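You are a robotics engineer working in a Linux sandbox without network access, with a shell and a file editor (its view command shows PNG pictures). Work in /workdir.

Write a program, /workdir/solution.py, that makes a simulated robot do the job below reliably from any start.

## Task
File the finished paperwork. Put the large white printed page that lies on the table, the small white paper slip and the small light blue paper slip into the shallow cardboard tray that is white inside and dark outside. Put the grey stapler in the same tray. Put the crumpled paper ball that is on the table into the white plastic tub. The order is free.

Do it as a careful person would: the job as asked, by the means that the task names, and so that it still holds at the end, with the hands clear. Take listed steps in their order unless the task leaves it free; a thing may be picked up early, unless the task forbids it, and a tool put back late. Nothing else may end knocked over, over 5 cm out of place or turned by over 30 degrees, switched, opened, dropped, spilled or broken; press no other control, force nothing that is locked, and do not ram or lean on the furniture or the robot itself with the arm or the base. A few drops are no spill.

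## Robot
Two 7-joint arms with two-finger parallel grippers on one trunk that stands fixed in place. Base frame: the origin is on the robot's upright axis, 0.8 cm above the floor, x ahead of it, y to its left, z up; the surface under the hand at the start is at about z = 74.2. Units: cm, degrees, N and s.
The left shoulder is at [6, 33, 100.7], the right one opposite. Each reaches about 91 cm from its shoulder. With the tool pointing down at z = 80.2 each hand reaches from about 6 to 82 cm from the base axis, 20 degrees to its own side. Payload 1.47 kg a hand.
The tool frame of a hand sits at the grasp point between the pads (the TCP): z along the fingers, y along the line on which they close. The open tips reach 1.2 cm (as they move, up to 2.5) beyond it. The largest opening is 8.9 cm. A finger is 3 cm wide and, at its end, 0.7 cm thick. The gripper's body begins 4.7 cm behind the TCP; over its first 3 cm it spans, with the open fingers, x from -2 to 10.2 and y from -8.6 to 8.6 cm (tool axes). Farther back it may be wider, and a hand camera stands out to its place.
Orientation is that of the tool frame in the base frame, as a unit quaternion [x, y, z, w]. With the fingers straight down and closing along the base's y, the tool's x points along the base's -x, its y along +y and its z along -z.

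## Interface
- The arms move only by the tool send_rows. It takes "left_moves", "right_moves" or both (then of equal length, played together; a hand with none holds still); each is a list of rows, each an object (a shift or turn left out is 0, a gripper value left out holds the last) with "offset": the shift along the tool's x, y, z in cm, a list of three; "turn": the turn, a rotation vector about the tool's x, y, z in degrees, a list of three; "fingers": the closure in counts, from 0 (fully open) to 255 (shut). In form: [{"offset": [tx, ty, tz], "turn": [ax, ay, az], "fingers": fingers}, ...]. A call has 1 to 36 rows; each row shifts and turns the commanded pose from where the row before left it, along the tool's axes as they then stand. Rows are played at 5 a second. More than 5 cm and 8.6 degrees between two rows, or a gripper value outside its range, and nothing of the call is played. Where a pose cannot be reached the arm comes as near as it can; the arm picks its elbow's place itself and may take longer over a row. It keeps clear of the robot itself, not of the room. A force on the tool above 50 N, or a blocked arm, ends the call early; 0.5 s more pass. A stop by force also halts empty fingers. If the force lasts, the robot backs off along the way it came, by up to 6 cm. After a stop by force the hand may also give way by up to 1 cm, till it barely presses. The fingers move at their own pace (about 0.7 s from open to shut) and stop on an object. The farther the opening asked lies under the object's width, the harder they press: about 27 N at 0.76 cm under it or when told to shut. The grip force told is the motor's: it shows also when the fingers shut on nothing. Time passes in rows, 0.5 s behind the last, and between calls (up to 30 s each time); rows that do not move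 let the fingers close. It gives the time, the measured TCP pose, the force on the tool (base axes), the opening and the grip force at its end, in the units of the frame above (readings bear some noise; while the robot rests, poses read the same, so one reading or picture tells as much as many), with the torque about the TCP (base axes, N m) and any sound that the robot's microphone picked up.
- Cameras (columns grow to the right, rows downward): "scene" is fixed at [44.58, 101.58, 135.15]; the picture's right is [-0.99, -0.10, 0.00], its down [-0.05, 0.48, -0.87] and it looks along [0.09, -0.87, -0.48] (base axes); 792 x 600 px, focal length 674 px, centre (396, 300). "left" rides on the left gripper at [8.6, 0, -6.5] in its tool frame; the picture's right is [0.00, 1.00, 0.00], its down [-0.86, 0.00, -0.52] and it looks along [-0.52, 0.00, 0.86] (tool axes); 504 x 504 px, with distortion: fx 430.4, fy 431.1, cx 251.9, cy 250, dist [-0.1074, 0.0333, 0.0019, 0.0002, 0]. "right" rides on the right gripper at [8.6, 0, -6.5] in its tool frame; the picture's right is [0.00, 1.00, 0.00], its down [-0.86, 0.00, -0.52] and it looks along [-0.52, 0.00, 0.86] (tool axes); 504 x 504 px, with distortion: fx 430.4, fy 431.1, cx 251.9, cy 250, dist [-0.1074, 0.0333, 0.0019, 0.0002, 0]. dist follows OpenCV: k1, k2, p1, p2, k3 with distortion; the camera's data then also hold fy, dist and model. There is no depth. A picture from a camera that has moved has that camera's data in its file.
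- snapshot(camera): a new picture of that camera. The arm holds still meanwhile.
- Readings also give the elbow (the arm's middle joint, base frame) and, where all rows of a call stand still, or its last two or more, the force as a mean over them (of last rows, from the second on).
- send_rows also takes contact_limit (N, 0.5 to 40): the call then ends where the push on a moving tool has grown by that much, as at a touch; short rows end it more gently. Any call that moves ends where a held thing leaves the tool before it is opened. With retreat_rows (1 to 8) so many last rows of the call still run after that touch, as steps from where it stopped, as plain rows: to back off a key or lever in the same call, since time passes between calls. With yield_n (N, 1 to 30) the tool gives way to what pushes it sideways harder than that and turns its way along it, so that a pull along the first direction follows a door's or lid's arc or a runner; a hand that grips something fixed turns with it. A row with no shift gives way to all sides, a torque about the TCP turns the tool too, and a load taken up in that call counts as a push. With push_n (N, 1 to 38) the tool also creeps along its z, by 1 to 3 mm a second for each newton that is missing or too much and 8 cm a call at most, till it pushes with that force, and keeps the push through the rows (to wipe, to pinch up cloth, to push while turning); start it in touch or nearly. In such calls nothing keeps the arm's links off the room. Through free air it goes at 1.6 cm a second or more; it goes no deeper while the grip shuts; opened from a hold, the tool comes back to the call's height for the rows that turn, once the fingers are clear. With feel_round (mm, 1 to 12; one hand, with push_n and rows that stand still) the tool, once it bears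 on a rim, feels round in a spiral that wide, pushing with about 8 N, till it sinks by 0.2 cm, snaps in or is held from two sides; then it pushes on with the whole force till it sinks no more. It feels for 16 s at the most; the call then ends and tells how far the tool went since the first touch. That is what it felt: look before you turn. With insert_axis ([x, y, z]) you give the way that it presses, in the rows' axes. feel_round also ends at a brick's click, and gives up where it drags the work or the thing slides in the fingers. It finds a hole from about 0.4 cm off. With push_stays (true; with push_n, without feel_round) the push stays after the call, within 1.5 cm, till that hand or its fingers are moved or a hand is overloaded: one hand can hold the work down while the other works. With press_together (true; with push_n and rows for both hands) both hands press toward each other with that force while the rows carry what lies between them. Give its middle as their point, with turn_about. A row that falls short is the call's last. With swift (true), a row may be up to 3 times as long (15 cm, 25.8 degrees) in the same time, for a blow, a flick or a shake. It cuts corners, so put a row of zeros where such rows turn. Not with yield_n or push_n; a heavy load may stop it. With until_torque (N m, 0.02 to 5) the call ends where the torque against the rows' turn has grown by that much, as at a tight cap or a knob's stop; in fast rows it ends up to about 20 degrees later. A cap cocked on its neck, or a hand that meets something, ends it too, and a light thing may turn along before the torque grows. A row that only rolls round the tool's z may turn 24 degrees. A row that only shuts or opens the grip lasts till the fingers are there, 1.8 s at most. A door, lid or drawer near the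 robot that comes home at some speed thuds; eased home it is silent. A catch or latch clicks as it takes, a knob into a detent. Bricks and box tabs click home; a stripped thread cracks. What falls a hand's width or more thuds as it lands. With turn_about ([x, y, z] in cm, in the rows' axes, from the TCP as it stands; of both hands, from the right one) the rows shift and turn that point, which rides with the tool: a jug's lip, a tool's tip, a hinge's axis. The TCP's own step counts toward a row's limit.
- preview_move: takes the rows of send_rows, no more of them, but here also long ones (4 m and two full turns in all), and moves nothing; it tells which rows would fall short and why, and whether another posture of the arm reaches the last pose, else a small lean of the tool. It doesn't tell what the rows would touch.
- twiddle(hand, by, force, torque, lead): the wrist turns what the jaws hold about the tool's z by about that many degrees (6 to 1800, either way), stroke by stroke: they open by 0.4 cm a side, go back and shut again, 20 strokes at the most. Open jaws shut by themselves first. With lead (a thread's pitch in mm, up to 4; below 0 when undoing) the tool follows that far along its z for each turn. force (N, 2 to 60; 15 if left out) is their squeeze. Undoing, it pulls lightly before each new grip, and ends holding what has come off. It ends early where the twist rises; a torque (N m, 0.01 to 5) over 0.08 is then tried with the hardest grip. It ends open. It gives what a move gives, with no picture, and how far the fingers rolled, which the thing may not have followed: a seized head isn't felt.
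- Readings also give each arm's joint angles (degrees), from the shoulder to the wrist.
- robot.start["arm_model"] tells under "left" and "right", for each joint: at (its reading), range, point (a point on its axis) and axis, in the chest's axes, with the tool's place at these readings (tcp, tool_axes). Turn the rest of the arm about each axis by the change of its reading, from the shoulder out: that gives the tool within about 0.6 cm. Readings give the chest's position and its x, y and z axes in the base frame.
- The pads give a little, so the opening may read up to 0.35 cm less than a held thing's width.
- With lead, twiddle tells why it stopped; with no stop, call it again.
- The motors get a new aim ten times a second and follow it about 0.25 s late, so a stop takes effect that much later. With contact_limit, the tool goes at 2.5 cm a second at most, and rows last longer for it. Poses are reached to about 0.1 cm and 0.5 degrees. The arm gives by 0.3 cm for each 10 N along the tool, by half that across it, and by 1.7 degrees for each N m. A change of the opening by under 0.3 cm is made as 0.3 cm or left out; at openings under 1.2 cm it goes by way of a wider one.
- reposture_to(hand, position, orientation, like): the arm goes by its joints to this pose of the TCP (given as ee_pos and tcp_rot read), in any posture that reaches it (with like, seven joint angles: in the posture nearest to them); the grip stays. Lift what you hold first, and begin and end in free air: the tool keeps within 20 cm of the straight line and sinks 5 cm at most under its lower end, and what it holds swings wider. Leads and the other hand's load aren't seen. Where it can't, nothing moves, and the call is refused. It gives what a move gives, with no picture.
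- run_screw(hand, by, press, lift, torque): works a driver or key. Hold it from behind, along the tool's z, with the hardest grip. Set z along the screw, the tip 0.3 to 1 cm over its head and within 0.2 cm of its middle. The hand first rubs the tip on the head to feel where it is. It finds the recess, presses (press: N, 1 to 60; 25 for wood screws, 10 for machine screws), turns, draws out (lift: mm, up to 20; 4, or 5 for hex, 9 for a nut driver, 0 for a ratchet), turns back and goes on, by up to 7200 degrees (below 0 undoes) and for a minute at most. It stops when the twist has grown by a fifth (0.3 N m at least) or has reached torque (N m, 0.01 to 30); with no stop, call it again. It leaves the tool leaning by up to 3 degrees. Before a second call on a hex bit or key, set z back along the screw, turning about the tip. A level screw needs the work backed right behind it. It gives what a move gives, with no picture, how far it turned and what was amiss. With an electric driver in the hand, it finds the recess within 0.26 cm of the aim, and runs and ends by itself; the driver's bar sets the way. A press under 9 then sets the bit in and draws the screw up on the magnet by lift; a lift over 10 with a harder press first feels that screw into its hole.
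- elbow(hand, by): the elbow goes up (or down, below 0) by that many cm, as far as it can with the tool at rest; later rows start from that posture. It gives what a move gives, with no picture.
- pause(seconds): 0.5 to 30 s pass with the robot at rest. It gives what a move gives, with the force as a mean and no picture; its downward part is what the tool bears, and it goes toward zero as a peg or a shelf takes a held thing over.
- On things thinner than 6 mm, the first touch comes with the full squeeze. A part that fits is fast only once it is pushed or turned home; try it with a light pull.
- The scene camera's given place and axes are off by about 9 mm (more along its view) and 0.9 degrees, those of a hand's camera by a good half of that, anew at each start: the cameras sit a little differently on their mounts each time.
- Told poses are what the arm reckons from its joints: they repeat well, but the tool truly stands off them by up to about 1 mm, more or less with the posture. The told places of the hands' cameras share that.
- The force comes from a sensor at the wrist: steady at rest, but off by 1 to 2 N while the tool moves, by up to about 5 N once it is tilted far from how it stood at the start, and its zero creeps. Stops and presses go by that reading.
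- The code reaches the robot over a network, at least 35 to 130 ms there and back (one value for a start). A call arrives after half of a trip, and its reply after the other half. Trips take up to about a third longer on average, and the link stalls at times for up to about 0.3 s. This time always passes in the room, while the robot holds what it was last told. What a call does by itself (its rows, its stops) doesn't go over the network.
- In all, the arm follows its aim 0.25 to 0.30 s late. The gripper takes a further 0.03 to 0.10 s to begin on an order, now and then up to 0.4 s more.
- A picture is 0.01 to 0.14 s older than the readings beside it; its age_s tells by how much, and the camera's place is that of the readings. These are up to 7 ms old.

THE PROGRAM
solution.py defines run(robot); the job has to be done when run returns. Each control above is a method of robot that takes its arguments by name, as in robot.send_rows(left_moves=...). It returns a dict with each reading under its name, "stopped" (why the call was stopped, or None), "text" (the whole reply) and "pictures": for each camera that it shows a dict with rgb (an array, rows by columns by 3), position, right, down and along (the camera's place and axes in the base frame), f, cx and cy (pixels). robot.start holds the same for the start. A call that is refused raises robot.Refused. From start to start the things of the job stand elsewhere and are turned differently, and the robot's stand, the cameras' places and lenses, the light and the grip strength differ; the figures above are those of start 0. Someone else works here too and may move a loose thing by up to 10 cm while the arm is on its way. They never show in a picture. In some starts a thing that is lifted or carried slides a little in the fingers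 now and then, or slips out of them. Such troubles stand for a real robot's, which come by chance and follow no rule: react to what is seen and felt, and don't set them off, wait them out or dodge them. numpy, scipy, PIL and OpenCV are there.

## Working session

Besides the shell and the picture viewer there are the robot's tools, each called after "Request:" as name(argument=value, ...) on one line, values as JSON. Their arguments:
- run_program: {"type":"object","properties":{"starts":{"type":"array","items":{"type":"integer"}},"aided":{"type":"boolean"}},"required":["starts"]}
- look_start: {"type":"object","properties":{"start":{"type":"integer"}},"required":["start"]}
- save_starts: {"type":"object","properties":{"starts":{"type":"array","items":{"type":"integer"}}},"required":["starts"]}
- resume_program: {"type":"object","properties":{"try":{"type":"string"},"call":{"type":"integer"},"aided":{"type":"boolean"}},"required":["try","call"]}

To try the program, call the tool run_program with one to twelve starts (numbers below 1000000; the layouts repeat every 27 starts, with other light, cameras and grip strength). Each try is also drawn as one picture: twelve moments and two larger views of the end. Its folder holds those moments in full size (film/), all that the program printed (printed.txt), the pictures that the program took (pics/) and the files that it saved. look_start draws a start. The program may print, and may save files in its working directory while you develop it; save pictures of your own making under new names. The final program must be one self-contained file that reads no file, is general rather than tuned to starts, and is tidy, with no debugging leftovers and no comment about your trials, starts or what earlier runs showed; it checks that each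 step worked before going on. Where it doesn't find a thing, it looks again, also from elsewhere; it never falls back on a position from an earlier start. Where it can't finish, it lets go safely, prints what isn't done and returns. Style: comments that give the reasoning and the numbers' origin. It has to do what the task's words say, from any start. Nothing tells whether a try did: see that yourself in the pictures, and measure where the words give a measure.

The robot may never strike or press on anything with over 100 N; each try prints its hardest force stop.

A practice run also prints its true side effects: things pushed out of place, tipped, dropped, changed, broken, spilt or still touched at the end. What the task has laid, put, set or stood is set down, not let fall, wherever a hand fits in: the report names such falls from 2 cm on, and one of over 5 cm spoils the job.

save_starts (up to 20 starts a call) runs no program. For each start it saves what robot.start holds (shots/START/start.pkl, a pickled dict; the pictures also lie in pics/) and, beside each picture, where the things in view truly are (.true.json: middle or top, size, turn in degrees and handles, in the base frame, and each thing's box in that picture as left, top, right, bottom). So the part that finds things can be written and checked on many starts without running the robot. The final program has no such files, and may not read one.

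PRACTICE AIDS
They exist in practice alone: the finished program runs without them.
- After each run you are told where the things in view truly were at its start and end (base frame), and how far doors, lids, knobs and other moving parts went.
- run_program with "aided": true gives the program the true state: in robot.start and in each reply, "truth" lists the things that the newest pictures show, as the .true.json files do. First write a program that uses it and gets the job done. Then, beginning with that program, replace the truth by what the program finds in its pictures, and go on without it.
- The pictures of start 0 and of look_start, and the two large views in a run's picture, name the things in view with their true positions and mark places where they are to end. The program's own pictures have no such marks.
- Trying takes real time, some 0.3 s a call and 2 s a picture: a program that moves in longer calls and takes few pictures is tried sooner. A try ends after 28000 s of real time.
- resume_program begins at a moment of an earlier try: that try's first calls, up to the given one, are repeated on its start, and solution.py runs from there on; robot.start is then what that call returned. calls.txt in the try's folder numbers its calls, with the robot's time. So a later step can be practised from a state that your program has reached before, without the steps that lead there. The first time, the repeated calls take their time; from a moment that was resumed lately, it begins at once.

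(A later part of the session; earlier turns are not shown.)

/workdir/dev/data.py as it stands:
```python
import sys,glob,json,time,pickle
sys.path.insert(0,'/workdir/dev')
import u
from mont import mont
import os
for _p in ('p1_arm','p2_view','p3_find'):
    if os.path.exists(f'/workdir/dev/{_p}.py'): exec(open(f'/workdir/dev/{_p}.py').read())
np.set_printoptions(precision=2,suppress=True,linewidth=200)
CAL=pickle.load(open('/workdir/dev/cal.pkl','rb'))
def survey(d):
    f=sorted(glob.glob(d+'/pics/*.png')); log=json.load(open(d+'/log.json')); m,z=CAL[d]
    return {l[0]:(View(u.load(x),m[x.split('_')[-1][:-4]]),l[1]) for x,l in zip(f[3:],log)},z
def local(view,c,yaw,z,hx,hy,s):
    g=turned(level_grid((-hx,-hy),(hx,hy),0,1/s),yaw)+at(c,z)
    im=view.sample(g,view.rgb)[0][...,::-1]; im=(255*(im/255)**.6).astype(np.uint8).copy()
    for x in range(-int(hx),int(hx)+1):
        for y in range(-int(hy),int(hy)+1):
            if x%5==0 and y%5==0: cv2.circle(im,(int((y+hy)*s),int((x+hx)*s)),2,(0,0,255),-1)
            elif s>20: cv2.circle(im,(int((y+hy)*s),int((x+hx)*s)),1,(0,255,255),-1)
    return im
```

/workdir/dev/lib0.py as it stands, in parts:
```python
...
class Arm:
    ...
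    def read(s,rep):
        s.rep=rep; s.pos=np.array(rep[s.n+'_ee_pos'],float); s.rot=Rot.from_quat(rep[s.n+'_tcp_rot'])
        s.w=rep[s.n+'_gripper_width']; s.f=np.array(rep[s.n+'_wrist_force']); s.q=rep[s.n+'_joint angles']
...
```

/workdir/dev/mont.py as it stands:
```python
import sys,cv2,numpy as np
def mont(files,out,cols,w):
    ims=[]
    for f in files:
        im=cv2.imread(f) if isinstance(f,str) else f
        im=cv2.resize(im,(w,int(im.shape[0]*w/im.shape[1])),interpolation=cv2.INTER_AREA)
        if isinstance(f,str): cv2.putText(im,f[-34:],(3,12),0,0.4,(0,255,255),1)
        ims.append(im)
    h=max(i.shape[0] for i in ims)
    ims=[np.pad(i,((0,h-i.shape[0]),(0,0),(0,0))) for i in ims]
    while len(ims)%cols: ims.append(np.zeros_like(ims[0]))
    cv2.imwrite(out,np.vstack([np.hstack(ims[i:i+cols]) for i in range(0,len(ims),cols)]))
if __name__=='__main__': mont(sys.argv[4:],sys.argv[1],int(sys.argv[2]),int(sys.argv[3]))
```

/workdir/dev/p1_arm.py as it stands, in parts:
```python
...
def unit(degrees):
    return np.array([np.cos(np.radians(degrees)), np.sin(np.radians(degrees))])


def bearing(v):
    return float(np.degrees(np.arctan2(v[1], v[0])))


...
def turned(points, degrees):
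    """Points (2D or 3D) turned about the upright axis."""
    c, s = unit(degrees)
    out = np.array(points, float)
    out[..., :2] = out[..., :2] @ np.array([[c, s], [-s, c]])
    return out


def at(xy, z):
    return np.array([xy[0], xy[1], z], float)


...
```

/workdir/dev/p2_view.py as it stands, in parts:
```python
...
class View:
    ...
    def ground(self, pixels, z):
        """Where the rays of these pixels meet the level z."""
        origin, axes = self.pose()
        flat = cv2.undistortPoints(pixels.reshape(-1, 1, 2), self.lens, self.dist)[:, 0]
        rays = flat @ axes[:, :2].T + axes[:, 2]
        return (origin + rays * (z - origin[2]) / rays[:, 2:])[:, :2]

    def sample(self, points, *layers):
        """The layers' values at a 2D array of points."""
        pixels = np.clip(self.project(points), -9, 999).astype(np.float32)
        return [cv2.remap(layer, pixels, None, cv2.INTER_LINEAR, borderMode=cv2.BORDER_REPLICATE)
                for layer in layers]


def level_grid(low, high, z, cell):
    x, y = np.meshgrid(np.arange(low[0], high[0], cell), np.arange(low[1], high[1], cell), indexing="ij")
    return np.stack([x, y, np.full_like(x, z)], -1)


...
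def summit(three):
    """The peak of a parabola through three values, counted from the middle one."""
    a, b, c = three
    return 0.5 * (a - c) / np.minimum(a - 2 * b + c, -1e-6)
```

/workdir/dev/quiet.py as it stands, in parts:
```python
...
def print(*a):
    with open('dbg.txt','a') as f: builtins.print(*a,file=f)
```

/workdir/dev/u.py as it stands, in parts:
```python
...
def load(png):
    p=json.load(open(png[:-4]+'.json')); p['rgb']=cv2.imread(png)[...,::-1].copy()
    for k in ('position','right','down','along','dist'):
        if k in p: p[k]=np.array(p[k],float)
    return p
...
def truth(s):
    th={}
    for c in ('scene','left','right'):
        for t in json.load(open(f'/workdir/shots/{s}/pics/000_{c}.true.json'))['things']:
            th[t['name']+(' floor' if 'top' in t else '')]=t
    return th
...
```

View /workdir/dev/m0.jpg

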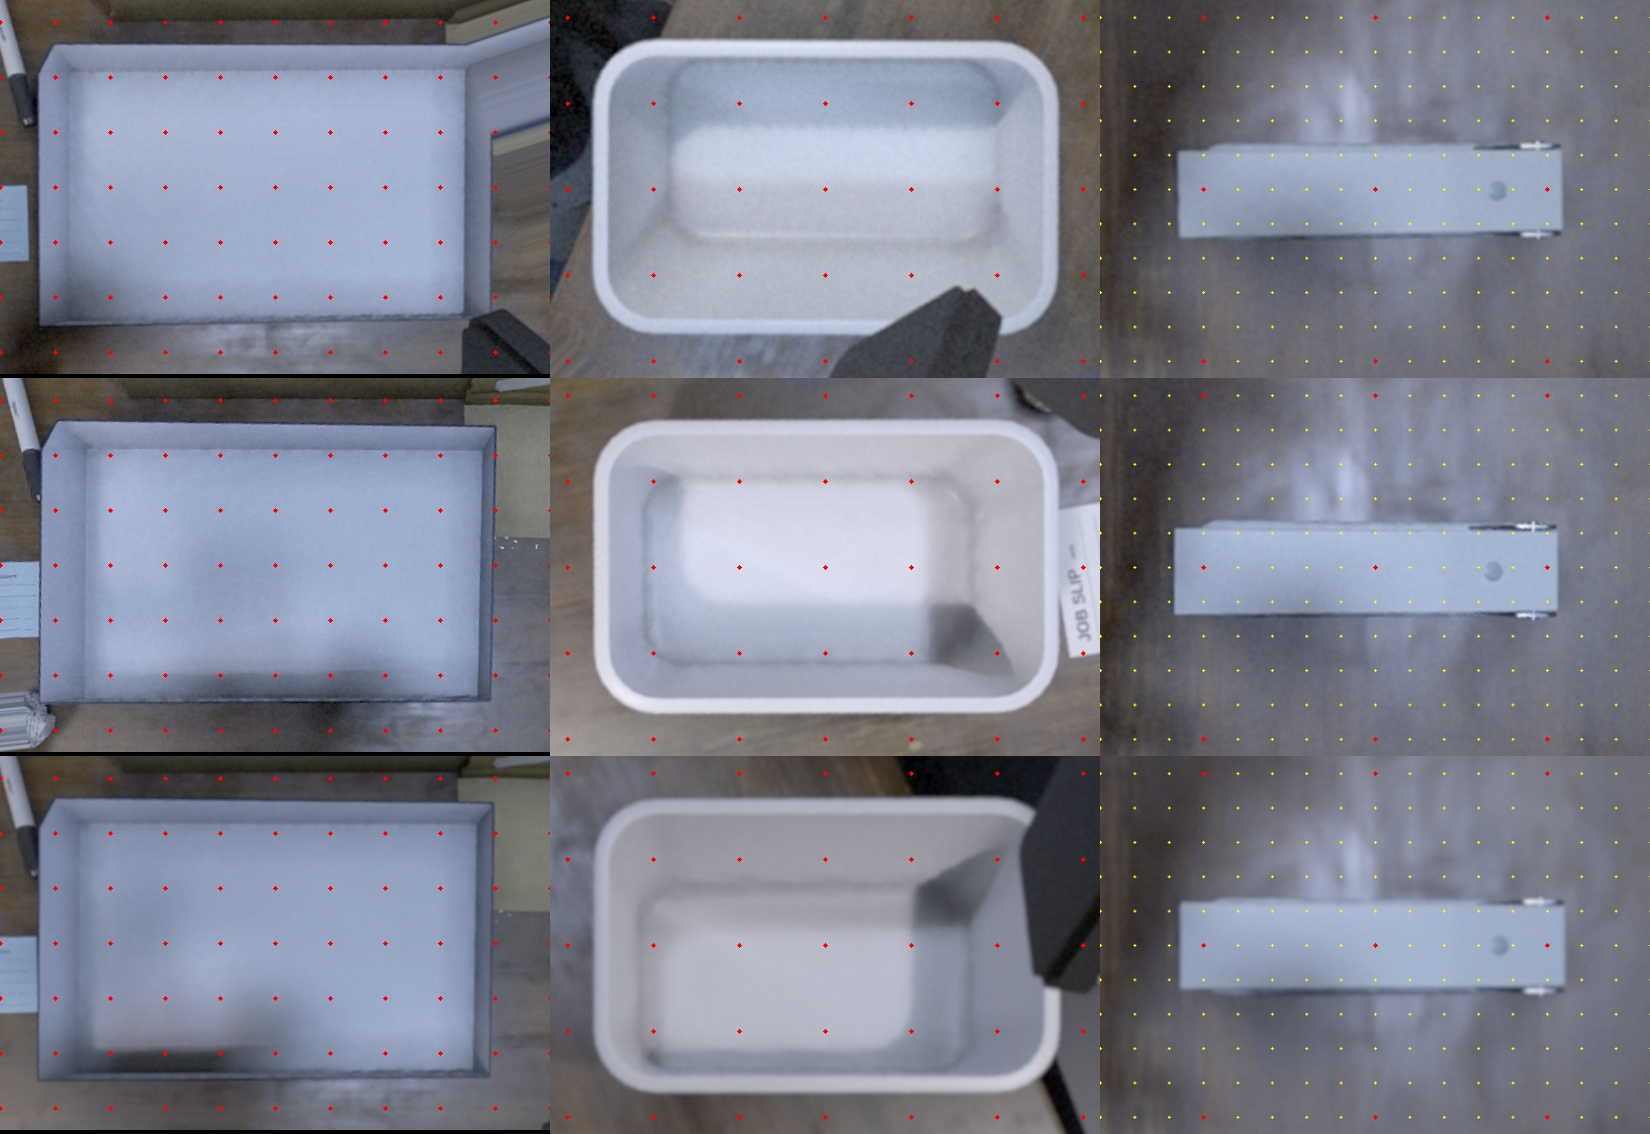

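```bash
cd /workdir && cat > dev/p3_find.py <<'E'


# --------------------------------------------------------------------------- finding things

# Every thing of the job is lighter than the table. Seen from above, its outline is a rounded
# rectangle: length, width, corner radius, height over the table, and how far the real outline
# may stray from that (cm, measured in rectified pictures).
Shape = namedtuple("Shape", "length width corner height rough")
SHAPES = {
    "page": Shape(35.6, 21.6, 0, 0.05, 0.25),
    "white slip": Shape(10.5, 7.4, 0, 0.05, 0.2),
    "blue slip": Shape(10.5, 7.4, 0, 0.05, 0.2),
    "stapler": Shape(11.1, 2.6, 0, 4.5, 0.3),
    "ball": Shape(4.6, 4.6, 2.3, 2.1, 0.35),
    "tray": Shape(41.0, 25.0, 0, 4.6, 0.45),
    "tub": Shape(27.0, 17.0, 3.8, 10.0, 0.25),
}


class Thing:
    """A thing at a place; yaw is the direction of its long side."""

    def __init__(self, name, xy, yaw, score=0.0):
        self.name, self.shape = name, SHAPES[name]
        self.xy, self.yaw, self.score = np.array(xy, float), float(yaw), score

    def outline(self, count):
        """Evenly spaced points of the outline, and their outward normals."""
        s = self.shape
        normals = unit(np.arange(4)[:, None] * 90 + np.linspace(0, 90, 10)).reshape(2, -1).T
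        corners = np.repeat([[1, 1], [-1, 1], [-1, -1], [1, -1]], 10, 0)
        ring = np.hstack([corners * (np.array([s.length, s.width]) / 2 - s.corner) + s.corner * normals, normals])
        ring = np.vstack([ring, ring[0]])
        run = np.r_[0, np.cumsum(np.linalg.norm(np.diff(ring[:, :2], axis=0), axis=1))]
        ring = np.column_stack([np.interp((np.arange(count) + 0.5) * run[-1] / count, run, c) for c in ring.T])
        return self.xy + turned(ring[:, :2], self.yaw), turned(ring[:, 2:], self.yaw)

    def distance(self, points):
        """How far points lie outside the outline, seen from above (below 0 inside)."""
        s = self.shape
        q = np.abs(turned(points[..., :2] - self.xy, -self.yaw)) - (s.length / 2, s.width / 2) + s.corner
        return np.linalg.norm(np.maximum(q, 0), axis=-1) + np.minimum(q.max(-1), 0) - s.corner

    def face(self, z, inset):
        """A grid of points over the thing."""
        half = np.array([self.shape.length, self.shape.width]) / 2 - inset
        return turned(level_grid(-half, half, z, 0.12), self.yaw) + at(self.xy, 0)


def guesses(view, name, table):
    """Rough places of a thing: where many of its outline's points lie on edges that face their way."""
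    shape, cell = SHAPES[name], 0.3
    z = table + shape.height
    seen = view.ground(np.array([[0.0, 0], [0, 503], [503, 0], [503, 503]]), z)
    low, high = np.maximum(seen.min(0), DESK[0] - 5), np.minimum(seen.max(0), DESK[1])
    if (high - low).min() < 10:
        return []
    grid = level_grid(low, high, z, cell)
    light, clear = view.sample(grid, cv2.GaussianBlur(view.light, (0, 0), 1.2), view.clear)
    slope = np.array(np.gradient(cv2.GaussianBlur(light, (0, 0), 0.7)))
    slope /= np.hypot(np.hypot(*slope), 0.06)
    radius = np.hypot(shape.length, shape.width) / 2
    pad = int(radius / cell) + 2
    # What is out of sight counts for a little, so that half-seen things are guessed too.
    edges = [np.pad(np.where(clear > 0.5, np.maximum(-np.tensordot(unit(a), slope, 1), 0) ** 4, 0.25),
                    pad, constant_values=0.25).astype(np.float32) for a in range(0, 360, 15)]
    best, yaws = np.zeros(light.shape), np.zeros(light.shape)
    for yaw in [0] if name == "ball" else np.arange(0, 180, 36 / radius):
        points, normals = Thing(name, (0, 0), yaw).outline(40)
        score = sum(edges[round(bearing(n) / 15) % 24][i:i + light.shape[0], j:j + light.shape[1]]
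                    for (i, j), n in zip(np.round(points / cell).astype(int) + pad, normals)) / 40
        yaws[score > best] = yaw
        best = np.maximum(best, score)
    peaks = np.argwhere((best == ndimage.maximum_filter(best, 9)) & (best > 0.33))
    peaks = sorted(map(tuple, peaks), key=lambda p: -best[p])[:8]
    return [Thing(name, grid[p][:2], yaws[p]) for p in peaks]


def trace(view, thing, table):
    """Fits a guess to the edges near it. Its score is the share of the outline that is
    confirmed by a step from light to dark."""
    shape, across = thing.shape, np.linspace(-0.9, 0.9, 37)
    for reach in (0.7, 0.4, 0.3):
        points, normals = thing.outline(96)
        probes = points[:, None] + across[:, None] * normals[:, None]
        probes = np.dstack([probes, np.full(probes.shape[:2], table + shape.height)])
        light, clear = view.sample(probes, view.light, view.clear)
        fall = -ndimage.gaussian_filter1d(light, 1.5, axis=1, order=1)
        k = np.clip((fall * np.exp(-(across / (reach + shape.rough)) ** 2)).argmax(1), 6, 30)
        rows = np.arange(len(k))
        offset = across[k] + 0.05 * np.clip(summit([fall[rows, k + d] for d in (-1, 0, 1)]), -1, 1)
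        step = np.mean([light[rows, k - d] - light[rows, k + d] for d in (3, 4, 5, 6)], 0)
        weight = np.clip((step - 0.08) / 0.25, 0, 1) * (clear[rows, k] > 0.5)
        moves = np.column_stack([normals, np.sum(turned(points - thing.xy, 90) * normals, 1) * np.pi / 180])
        fix = np.zeros(3)
        for _ in range(5):
            w = weight / (1 + (2 * (offset - moves @ fix) / shape.rough) ** 2)
            fix = np.linalg.solve(moves.T * w @ moves + 1e-3 * np.eye(3), moves.T * w @ offset)
        score = np.mean(weight * (np.abs(offset - moves @ fix) < shape.rough))
        thing = Thing(thing.name, thing.xy + fix[:2], thing.yaw + fix[2], score)
    return thing
E
sed -i '1i from collections import namedtuple' dev/p1_arm.py
cat > dev/t_find.py <<'E'
exec(open('/workdir/dev/data.py').read())
N={'page':'first printed page','white slip':'loose job slip','blue slip':'loose order slip','stapler':'stapler','ball':'paper ball','tray':'cardboard tray','tub':'white tub'}
rec=[]
k=int(sys.argv[1])
for d in list(CAL)[k::2]:
    S,z=survey(d); T=S['station'][1]
    for tag,(v,_) in S.items():
        for name in N:
            if name=='blue slip': continue
            for g in guesses(v,name,z):
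                t=trace(v,g,z)
                if t.score<0.35: continue
                near=min((np.linalg.norm(np.array(x['centre'][:2])-t.xy),n) for n,x in T.items() if 'centre' in x and n not in('stapler arm','staple carrier'))
                rec.append((d,tag,name,t.xy,t.yaw,t.score,near))
pickle.dump(rec,open(f'/tmp/rec{k}.pkl','wb'))
E
export OMP_NUM_THREADS=1; time (python3 dev/t_find.py 0 & python3 dev/t_find.py 1; wait)
cat > /tmp/b.py <<'E'
import pickle,numpy as np,collections
rec=pickle.load(open('/tmp/rec0.pkl','rb'))+pickle.load(open('/tmp/rec1.pkl','rb'))
N={'page':['first printed page'],'white slip':['loose job slip','loose order slip','slip pad'],'stapler':['stapler'],'ball':['paper ball'],'tray':['cardboard tray'],'tub':['white tub']}
for name in N:
    for tn in N[name]:
        good=[r for r in rec if r[2]==name and r[6][1]==tn and r[6][0]<1.5]
        best=collections.defaultdict(lambda:(0,0))
        for r in good: best[r[0]]=max(best[r[0]],(r[5],r[6][0]))
        print(tn,len(best),'best scores',np.sort([b[0] for b in best.values()]).round(2)[:8],'err',np.sort([b[1] for b in best.values()]).round(2)[-5:])
    bad=sorted([r for r in rec if r[2]==name and not(r[6][1] in N[name] and r[6][0]<2.5)],key=lambda r:-r[5])[:6]
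    for r in bad: print('    FALSE',r[0][-8:],r[1],r[3].round(),round(r[5],2),r[6][1],round(r[6][0],1))
E
python3 /tmp/b.py
```

```text
first printed page 16 best scores [0.56 0.68 0.76 0.78 0.8  0.81 0.82 0.82] err [0.14 0.14 0.17 0.21 0.45]
    FALSE _start23 E [49. 10.] 0.61 white tub 1.5
    FALSE _start35 C [ 43. -21.] 0.57 first printed page 7.4
    FALSE _start12 D [ 37. -25.] 0.56 first printed page 7.5
    FALSE _start64 D [ 36. -27.] 0.55 first printed page 7.6
    FALSE _start47 D [ 40. -22.] 0.55 first printed page 7.6
    FALSE _start64 E [37. -7.] 0.54 first printed page 12.0
loose job slip 16 best scores [0.94 1.   1.   1.   1.   1.   1.   1.  ] err [0.13 0.13 0.14 0.17 0.18]
loose order slip 16 best scores [1. 1. 1. 1. 1. 1. 1. 1.] err [0.17 0.17 0.18 0.18 0.29]
slip pad 16 best scores [0.5  0.5  0.55 0.57 0.59 0.61 0.64 0.66] err [0.33 0.34 0.34 0.35 0.42]
    FALSE _start23 F [65. 39.] 0.82 ink pad lid 0.1
    FALSE 9_start5 G [64. 40.] 0.81 ink pad 0.4
    FALSE 9_start5 F [71. 39.] 0.7 ink pad lid 0.2
    FALSE _start44 G [63. 55.] 0.62 rubber stamp 11.7
    FALSE _start23 G [58. 39.] 0.61 ink pad 0.8
    FALSE _start27 G [62. 45.] 0.59 ink pad 0.5
stapler 16 best scores [0.94 0.94 0.95 0.95 0.96 0.97 0.97 0.97] err [0.23 0.25 0.25 0.28 0.29]
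    FALSE 9_start5 F [84. 21.] 0.86 slip pad 9.2
    FALSE 9_start5 F [84. 26.] 0.86 slip pad 12.5
    FALSE 9_start5 F [85. 31.] 0.86 letter tray 13.4
    FALSE _start27 F [82. 21.] 0.86 slip pad 7.7
    FALSE _start27 F [83. 32.] 0.85 slip pad 12.2
    FALSE _start27 F [83. 27.] 0.85 slip pad 9.0
paper ball 16 best scores [0.72 0.74 0.74 0.77 0.79 0.81 0.81 0.81] err [0.37 0.46 0.47 0.53 0.71]
    FALSE _start69 G [56. 44.] 0.75 rubber stamp 1.0
    FALSE _start44 station [ 21. -43.] 0.73 staple magazine 27.4
    FALSE _start21 G [56. 41.] 0.71 rubber stamp 0.9
    FALSE _start35 station [ 22. -42.] 0.68 staple magazine 32.1
    FALSE 9_start7 G [52. 45.] 0.65 rubber stamp 0.8
    FALSE _start64 G [58. 49.] 0.64 rubber stamp 1.1
cardboard tray 16 best scores [0.53 0.6  0.71 0.71 0.71 0.72 0.74 0.76] err [0.22 0.3  0.34 0.61 0.75]
    FALSE _start47 B [ 65. -11.] 0.72 cardboard tray 2.5
    FALSE _start47 B [ 65. -16.] 0.69 cardboard tray 2.6
    FALSE _start27 B [ 70. -29.] 0.66 cardboard tray 2.5
    FALSE _start21 B [ 70. -25.] 0.61 cardboard tray 2.6
    FALSE _start26 B [ 68. -20.] 0.61 cardboard tray 2.7
    FALSE _start34 B [ 71. -18.] 0.61 cardboard tray 2.6
white tub 16 best scores [0.69 0.74 0.76 0.77 0.79 0.82 0.85 0.85] err [0.13 0.14 0.17 0.18 0.19]
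    FALSE _start26 D [ 38. -24.] 0.65 first printed page 5.7
    FALSE 9_start7 D [ 40. -25.] 0.64 first printed page 4.9
    FALSE _start52 D [ 41. -27.] 0.62 first printed page 4.5
    FALSE 9_start7 D [ 40. -22.] 0.59 first printed page 5.2
    FALSE _start26 D [ 39. -22.] 0.57 first printed page 6.0
    FALSE _start21 D [ 39. -24.] 0.57 first printed page 6.4
real	0m36.407s
user	1m10.756s
sys	0m0.662s
```

```bash
cd /workdir && cat > /tmp/c.py <<'E'
exec(open('/workdir/dev/data.py').read())
import collections
names=collections.Counter()
for d in CAL:
    T=json.load(open(d+'/log.json'))[-1][1]; names.update(T.keys())
    if 'staple magazine' in T: print(d,T['staple magazine'],T['stapler'])
print(names)
rec=pickle.load(open('/tmp/rec0.pkl','rb'))+pickle.load(open('/tmp/rec1.pkl','rb'))
st=collections.defaultdict(list)
for d in CAL:
    S,z=survey(d); line=[]
    for r in rec:
        if r[0]!=d or r[5]<0.55: continue
        v=S[r[1]][0]; t=Thing(r[2],r[3],r[4])
        rgb,cl=v.sample(t.face(z+t.shape.height,0.8 if r[2]=='ball' else 0.4),v.rgb,v.clear); px=rgb[cl>.5]
        c=np.median(px,0); l=np.log(px.mean(1)+10)
        key=(r[2],r[6][1] if r[6][0]<1.5 else 'other')
        st[key].append([c.mean(),np.log(c[2]/c[0]),np.log(c[1]/np.sqrt(c[0]*c[2])),np.percentile(l,90)-np.percentile(l,10)])
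        if r[6][1] in('loose job slip','loose order slip') and r[2]=='white slip' and r[6][0]<1: line.append(f'{r[1][:3]}{r[6][1][6]}:{c.mean():.0f}/{np.log(c[2]/c[0]):.2f}')
    print(d[-3:],*line)
for k,v in sorted(st.items()):
    v=np.array(v); print(k,len(v),*np.percentile(v,[0,50,100],axis=0).T)
E
python3 /tmp/c.py
```

```text
/workdir/runs/008_start27 {'name': 'staple magazine', 'centre': [42.7, -58.1, 77.1], 'handles': [[39.3, -57.8, 77.8]], 'moves': 'slides', 'axis': [-0.99, 0.11, 0.1], 'now': 0.0, 'shut_open': [0.0, 6.0]} {'name': 'stapler', 'centre': [44.4, -58.3, 75.5], 'size': [3.3, 12.0, 1.6], 'yaw': -97.0, 'tilt': 0, 'foot_top_z': [74.7, 76.3]}
/workdir/runs/008_start30 {'name': 'staple magazine', 'centre': [47.7, -44.3, 77.6], 'handles': [[44.3, -44.5, 78.3]], 'moves': 'slides', 'axis': [-0.99, -0.07, 0.1], 'now': 0.0, 'shut_open': [0.0, 6.0]} {'name': 'stapler', 'centre': [49.4, -44.1, 76.0], 'size': [3.3, 12.0, 1.6], 'yaw': -86.0, 'tilt': 0, 'foot_top_z': [75.2, 76.8]}
/workdir/runs/008_start34 {'name': 'staple magazine', 'centre': [45.9, -49.8, 76.6], 'handles': [[42.6, -49.9, 77.3]], 'moves': 'slides', 'axis': [-0.99, -0.05, 0.1], 'now': 0.0, 'shut_open': [0.0, 6.0]} {'name': 'stapler', 'centre': [47.6, -49.7, 75.0], 'size': [3.3, 12.0, 1.6], 'yaw': -87.0, 'tilt': 0, 'foot_top_z': [74.2, 75.8]}
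/workdir/runs/008_start47 {'name': 'staple magazine', 'centre': [50.6, -39.7, 78.2], 'handles': [[47.2, -40.0, 78.9]], 'moves': 'slides', 'axis': [-0.99, -0.09, 0.1], 'now': 0.0, 'shut_open': [0.0, 6.0]} {'name': 'stapler', 'centre': [52.3, -39.6, 76.6], 'size': [3.3, 12.0, 1.6], 'yaw': -85.0, 'tilt': 0, 'foot_top_z': [75.8, 77.4]}
/workdir/runs/009_start12 {'name': 'staple magazine', 'centre': [46.5, -43.5, 76.6], 'handles': [[43.1, -43.6, 77.3]], 'moves': 'slides', 'axis': [-0.99, -0.03, 0.1], 'now': 0.0, 'shut_open': [0.0, 6.0]} {'name': 'stapler', 'centre': [48.2, -43.5, 75.0], 'size': [3.3, 12.0, 1.6], 'yaw': -88.0, 'tilt': 0, 'foot_top_z': [74.2, 75.8]}
/workdir/runs/009_start13 {'name': 'staple magazine', 'centre': [49.8, -44.2, 76.6], 'handles': [[46.4, -43.9, 77.3]], 'moves': 'slides', 'axis': [-0.99, 0.09, 0.1], 'now': 0.0, 'shut_open': [0.0, 6.0]} {'name': 'stapler', 'centre': [51.5, -44.3, 75.0], 'size': [3.3, 12.0, 1.6], 'yaw': -95.0, 'tilt': 0, 'foot_top_z': [74.2, 75.8]}
/workdir/runs/009_start21 {'name': 'staple magazine', 'centre': [42.3, -53.6, 78.3], 'handles': [[38.9, -53.4, 79.0]], 'moves': 'slides', 'axis': [-0.99, 0.03, 0.1], 'now': 0.0, 'shut_open': [0.0, 6.0]} {'name': 'stapler', 'centre': [44.0, -53.6, 76.7], 'size': [3.3, 12.0, 1.6], 'yaw': -92.0, 'tilt': 0, 'foot_top_z': [75.9, 77.5]}
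/workdir/runs/009_start26 {'name': 'staple magazine', 'centre': [41.9, -49.5, 78.1], 'handles': [[38.5, -49.5, 78.8]], 'moves': 'slides', 'axis': [-0.99, 0.0, 0.1], 'now': 0.0, 'shut_open': [0.0, 6.0]} {'name': 'stapler', 'centre': [43.6, -49.5, 76.5], 'size': [3.3, 12.0, 1.6], 'yaw': -90.0, 'tilt': 0, 'foot_top_z': [75.7, 77.3]}
/workdir/runs/009_start35 {'name': 'staple magazine', 'centre': [53.7, -38.0, 77.4], 'handles': [[50.4, -38.4, 78.1]], 'moves': 'slides', 'axis': [-0.99, -0.11, 0.1], 'now': 0.0, 'shut_open': [0.0, 6.0]} {'name': 'stapler', 'centre': [55.4, -37.9, 75.8], 'size': [3.3, 12.0, 1.6], 'yaw': -84.0, 'tilt': 0, 'foot_top_z': [75.0, 76.6]}
/workdir/runs/009_start44 {'name': 'staple magazine', 'centre': [47.3, -49.8, 77.1], 'handles': [[43.9, -49.5, 77.8]], 'moves': 'slides', 'axis': [-0.99, 0.08, 0.1], 'now': 0.0, 'shut_open': [0.0, 6.0]} {'name': 'stapler', 'centre': [48.9, -49.9, 75.5], 'size': [3.3, 12.0, 1.6], 'yaw': -95.0, 'tilt': 0, 'foot_top_z': [74.7, 76.3]}
/workdir/runs/009_start52 {'name': 'staple magazine', 'centre': [43.8, -54.6, 77.6], 'handles': [[40.4, -54.4, 78.3]], 'moves': 'slides', 'axis': [-0.99, 0.06, 0.1], 'now': 0.0, 'shut_open': [0.0, 6.0]} {'name': 'stapler', 'centre': [45.5, -54.8, 76.0], 'size': [3.3, 12.0, 1.6], 'yaw': -94.0, 'tilt': 0, 'foot_top_z': [75.2, 76.8]}
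/workdir/runs/009_start64 {'name': 'staple magazine', 'centre': [44.0, -45.4, 77.0], 'handles': [[40.6, -45.3, 77.7]], 'moves': 'slides', 'axis': [-0.99, 0.04, 0.1], 'now': 0.0, 'shut_open': [0.0, 6.0]} {'name': 'stapler', 'centre': [45.7, -45.4, 75.4], 'size': [3.3, 12.0, 1.6], 'yaw': -92.0, 'tilt': 0, 'foot_top_z': [74.6, 76.2]}
/workdir/runs/009_start69 {'name': 'staple magazine', 'centre': [42.1, -50.9, 76.7], 'handles': [[38.7, -50.8, 77.4]], 'moves': 'slides', 'axis': [-0.99, 0.03, 0.1], 'now': 0.0, 'shut_open': [0.0, 6.0]} {'name': 'stapler', 'centre': [43.8, -51.0, 75.1], 'size': [3.3, 12.0, 1.6], 'yaw': -92.0, 'tilt': 0, 'foot_top_z': [74.3, 75.9]}
/workdir/runs/009_start7 {'name': 'staple magazine', 'centre': [45.9, -49.8, 77.6], 'handles': [[42.6, -49.9, 78.3]], 'moves': 'slides', 'axis': [-0.99, -0.05, 0.1], 'now': 0.0, 'shut_open': [0.0, 6.0]} {'name': 'stapler', 'centre': [47.6, -49.7, 76.0], 'size': [3.3, 12.0, 1.6], 'yaw': -87.0, 'tilt': 0, 'foot_top_z': [75.2, 76.8]}
Counter({'first printed page': 16, 'cardboard tray floor': 16, 'loose job slip': 16, 'loose order slip': 16, 'stapler': 16, 'paper ball': 16, 'white tub': 16, 'cardboard tray': 16, 'stapler arm': 16, 'staple carrier': 16, 'rubber stamp': 16, 'slip pad': 16, 'eraser': 16, 'marker pen': 16, 'punch lever': 16, 'hole punch': 16, 'staple magazine': 14, 'pen pot': 8, 'glue stick': 6, 'ink pad': 5, 'ink pad lid': 5, 'letter tray': 4})
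t27 Co:141/0.52 Cj:146/0.10 Dj:114/0.06 Bo:114/0.53 Hj:157/0.28 Eo:135/0.58 Ej:153/0.27 Fo:135/0.58 papo:145/0.58 papj:168/0.25 looo:150/0.56
t30 Go:154/0.47 Gj:194/0.15 Co:131/0.54 Cj:158/0.18 Hj:189/0.15 Ho:154/0.46 Ej:165/0.18 Eo:148/0.48 Fo:166/0.46 papo:143/0.48 looo:150/0.47
t34 Co:119/0.52 Cj:104/0.15 Bo:121/0.51 Hj:130/0.19 Ho:117/0.49 Ej:113/0.24 Eo:115/0.50 Fo:117/0.49 papo:99/0.56 looo:117/0.49
t47 Gj:164/0.12 Go:143/0.45 Co:120/0.51 Cj:153/0.16 Hj:189/0.11 Ho:141/0.44 Ej:186/0.11 Fo:155/0.44 Fj:182/0.11 papo:154/0.44 looo:151/0.44
t12 Gj:172/0.22 Go:140/0.55 Cj:151/0.23 Co:127/0.59 Hj:177/0.21 Ho:146/0.54 Ej:160/0.22 Eo:132/0.56 Fo:146/0.54 papj:173/0.21 looo:139/0.55
t13 Cj:165/0.20 Bo:144/0.53 Hj:149/0.11 Ej:158/0.11 Fo:135/0.45 Fj:186/0.11 papo:125/0.46 papj:179/0.11 looo:138/0.44
t21 Co:122/0.58 Cj:107/0.12 Bo:127/0.55 Hj:135/0.37 Eo:121/0.62 Ej:127/0.36 Fo:141/0.61 looo:134/0.61
t23 Co:106/0.58 Cj:124/0.21 Dj:77/0.10 Bo:96/0.58 Bj:134/0.22 Eo:128/0.51 Ej:117/0.22 Fo:131/0.52 papo:119/0.53 looo:150/0.45
t26 Gj:182/0.16 Co:155/0.52 Cj:166/0.17 Bo:142/0.51 Hj:180/0.21 Ho:175/0.48 Eo:143/0.50 Ej:147/0.25 Fo:174/0.48 papj:164/0.23 looo:171/0.49
t35 Go:152/0.52 Gj:191/0.19 Cj:166/0.12 Hj:191/0.18 Ho:146/0.51 Ej:186/0.18 Fj:177/0.18 Fo:145/0.51 papj:199/0.18 papo:160/0.52 looo:151/0.51
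t44 Cj:126/0.13 Co:135/0.52 Bo:132/0.52 Hj:184/0.18 Eo:145/0.52 Ej:178/0.18 Fo:144/0.51 papj:156/0.18 papo:126/0.53 looo:129/0.51
rt5 Co:109/0.60 Cj:155/0.19 Dj:102/0.09 Bo:102/0.60 Bj:149/0.18 Eo:127/0.62 Ej:151/0.31 Fo:109/0.65 papo:115/0.67 looo:130/0.60
t52 Co:127/0.53 Cj:93/0.09 Bo:113/0.51 Hj:132/0.28 Eo:125/0.53 Ej:127/0.27 Fo:132/0.52 papo:112/0.59 looo:121/0.52
t64 Gj:190/0.23 Co:117/0.58 Cj:139/0.21 Bo:123/0.57 Hj:200/0.23 Ej:174/0.23 Eo:138/0.57 Fo:146/0.56 papj:179/0.23 looo:139/0.56
t69 Co:151/0.54 Cj:139/0.14 Bo:155/0.53 Hj:167/0.13 Eo:157/0.43 Ej:172/0.14 Fo:157/0.42 papo:161/0.43 looo:154/0.42
rt7 Cj:105/0.18 Co:126/0.54 Bo:125/0.54 Hj:152/0.26 Ho:140/0.53 Ej:153/0.28 Eo:152/0.53 Fo:160/0.52 papo:131/0.60 looo:150/0.53
('ball', 'other') 16 [ 29.6   35.48 144.37] [-0.84  0.29  0.46] [-0.57 -0.06  0.01] [0.06 0.83 1.82]
('ball', 'paper ball') 76 [ 38.69 109.56 140.65] [0.15 0.27 0.38] [-0.08 -0.06 -0.03] [0.22 0.48 1.12]
('ball', 'rubber stamp') 11 [ 67.67  77.85 107.19] [-0.7  -0.63 -0.52] [0.01 0.02 0.05] [0.32 0.51 0.61]
('page', 'first printed page') 42 [ 79.3  122.83 174.12] [0.24 0.33 0.41] [-0.1  -0.07 -0.05] [0.25 0.99 1.51]
('page', 'other') 4 [ 67.92  75.92 141.23] [0.17 0.29 0.33] [-0.09 -0.08 -0.04] [0.81 1.35 1.43]
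('stapler', 'eraser') 1 [113.16 113.16 113.16] [0.14 0.14 0.14] [-0.05 -0.05 -0.05] [1.11 1.11 1.11]
('stapler', 'other') 262 [ 15.27 111.79 195.54] [-0.18  0.32  1.47] [-0.16 -0.06  0.1 ] [0.02 0.29 1.51]
('stapler', 'stapler') 46 [ 75.69 139.26 174.74] [0.26 0.38 0.45] [-0.06 -0.04 -0.01] [0.03 0.14 0.53]
('tray', 'cardboard tray') 19 [112.02 125.54 150.2 ] [0.37 0.43 0.49] [-0.07 -0.07 -0.04] [0.33 0.51 0.64]
('tray', 'other') 18 [110.78 126.17 150.29] [0.36 0.42 0.48] [-0.07 -0.06 -0.04] [0.38 0.64 1.16]
('tub', 'other') 7 [ 75.2  105.8  117.96] [0.3  0.33 0.36] [-0.1  -0.08 -0.05] [1.28 1.52 1.68]
('tub', 'white tub') 31 [101.11 141.45 180.71] [0.05 0.2  0.34] [-0.07 -0.05 -0.02] [0.39 0.54 0.86]
('white slip', 'ink pad') 4 [51.02 62.58 65.9 ] [1.14 1.26 1.27] [-0.29 -0.28 -0.27] [0.11 0.12 0.14]
('white slip', 'ink pad lid') 2 [28.46 37.8  47.15] [0.08 0.19 0.29] [-0.07 -0.06 -0.06] [0.21 0.23 0.25]
('white slip', 'loose job slip') 67 [ 77.19 158.33 200.04] [0.06 0.18 0.37] [-0.07 -0.05 -0.01] [0.09 0.16 1.1 ]
('white slip', 'loose order slip') 94 [ 96.42 137.96 174.65] [0.42 0.52 0.67] [-0.05 -0.03  0.  ] [0.06 0.1  0.28]
('white slip', 'other') 3 [ 58.58  87.25 133.38] [0.29 0.39 1.18] [-0.29 -0.07 -0.07] [0.11 0.49 1.18]
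('white slip', 'slip pad') 20 [116.68 134.95 164.71] [-0.43 -0.33 -0.24] [0.14 0.15 0.18] [0.2  0.21 0.26]
```

```bash
cd /workdir && cat > /tmp/a.py <<'E'
exec(open('/workdir/dev/data.py').read())
ims=[]
for d in list(CAL)[:8]:
    S,z=survey(d)
    for tag in ('A','station'):
        v,T=S[tag]; t=T['first printed page']; c=np.array(t['own_corners']); yaw=bearing(c[0]-c[1]+c[3]-c[2]); n=unit(yaw); O=np.array(t['centre'][:2])-13.8*n; s=unit(yaw+90)
        E=O+s*(-57-O[1])
        ims.append(local(v,E,yaw,z,5,25,16))
mont(ims,'/workdir/dev/m0.jpg',2,800)
for s in range(27):
    T=u.truth(s); tr=T['cardboard tray']; tb=T['white tub']
    tray=Thing('tray',tr['centre'][:2],tr['yaw']+90); tub=Thing('tub',tb['centre'][:2],tb['yaw'])
    b=np.array(T['paper ball']['centre'][:2]) if 'paper ball' in T else np.zeros(2); o=np.array(T['loose order slip']['centre'][:2])
    print(s,'gap',tray.distance(tub.outline(100)[0]).min().round(1),'ball',b,'tub',tub.distance(b).round(1),'tray',tray.distance(b).round(1),'stamp',np.linalg.norm(b-T['rubber stamp']['centre'][:2]).round(1),'reach',np.linalg.norm(b-(6,33)).round(),'| order',np.linalg.norm(o-(6,33)).round(),np.linalg.norm(o-(6,-33)).round(),'| tray',np.linalg.norm(tray.xy-(6,-33)).round(),'tub',np.linalg.norm(tub.xy-(6,33)).round(),T['first printed page']['centre'])
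E
python3 /tmp/a.py
```

```text
Traceback (most recent call last):
  File "/tmp/a.py", line 14, in <module>
    print(s,'gap',tray.distance(tub.outline(100)[0]).min().round(1),'ball',b,'tub',tub.distance(b).round(1),'tray',tray.distance(b).round(1),'stamp',np.linalg.norm(b-T['rubber stamp']['centre'][:2]).round(1),'reach',np.linalg.norm(b-(6,33)).round(),'| order',np.linalg.norm(o-(6,33)).round(),np.linalg.norm(o-(6,-33)).round(),'| tray',np.linalg.norm(tray.xy-(6,-33)).round(),'tub',np.linalg.norm(tub.xy-(6,33)).round(),T['first printed page']['centre'])
                                                                                                                                                                      ~^^^^^^^^^^^^^^^^
KeyError: 'rubber stamp'
```

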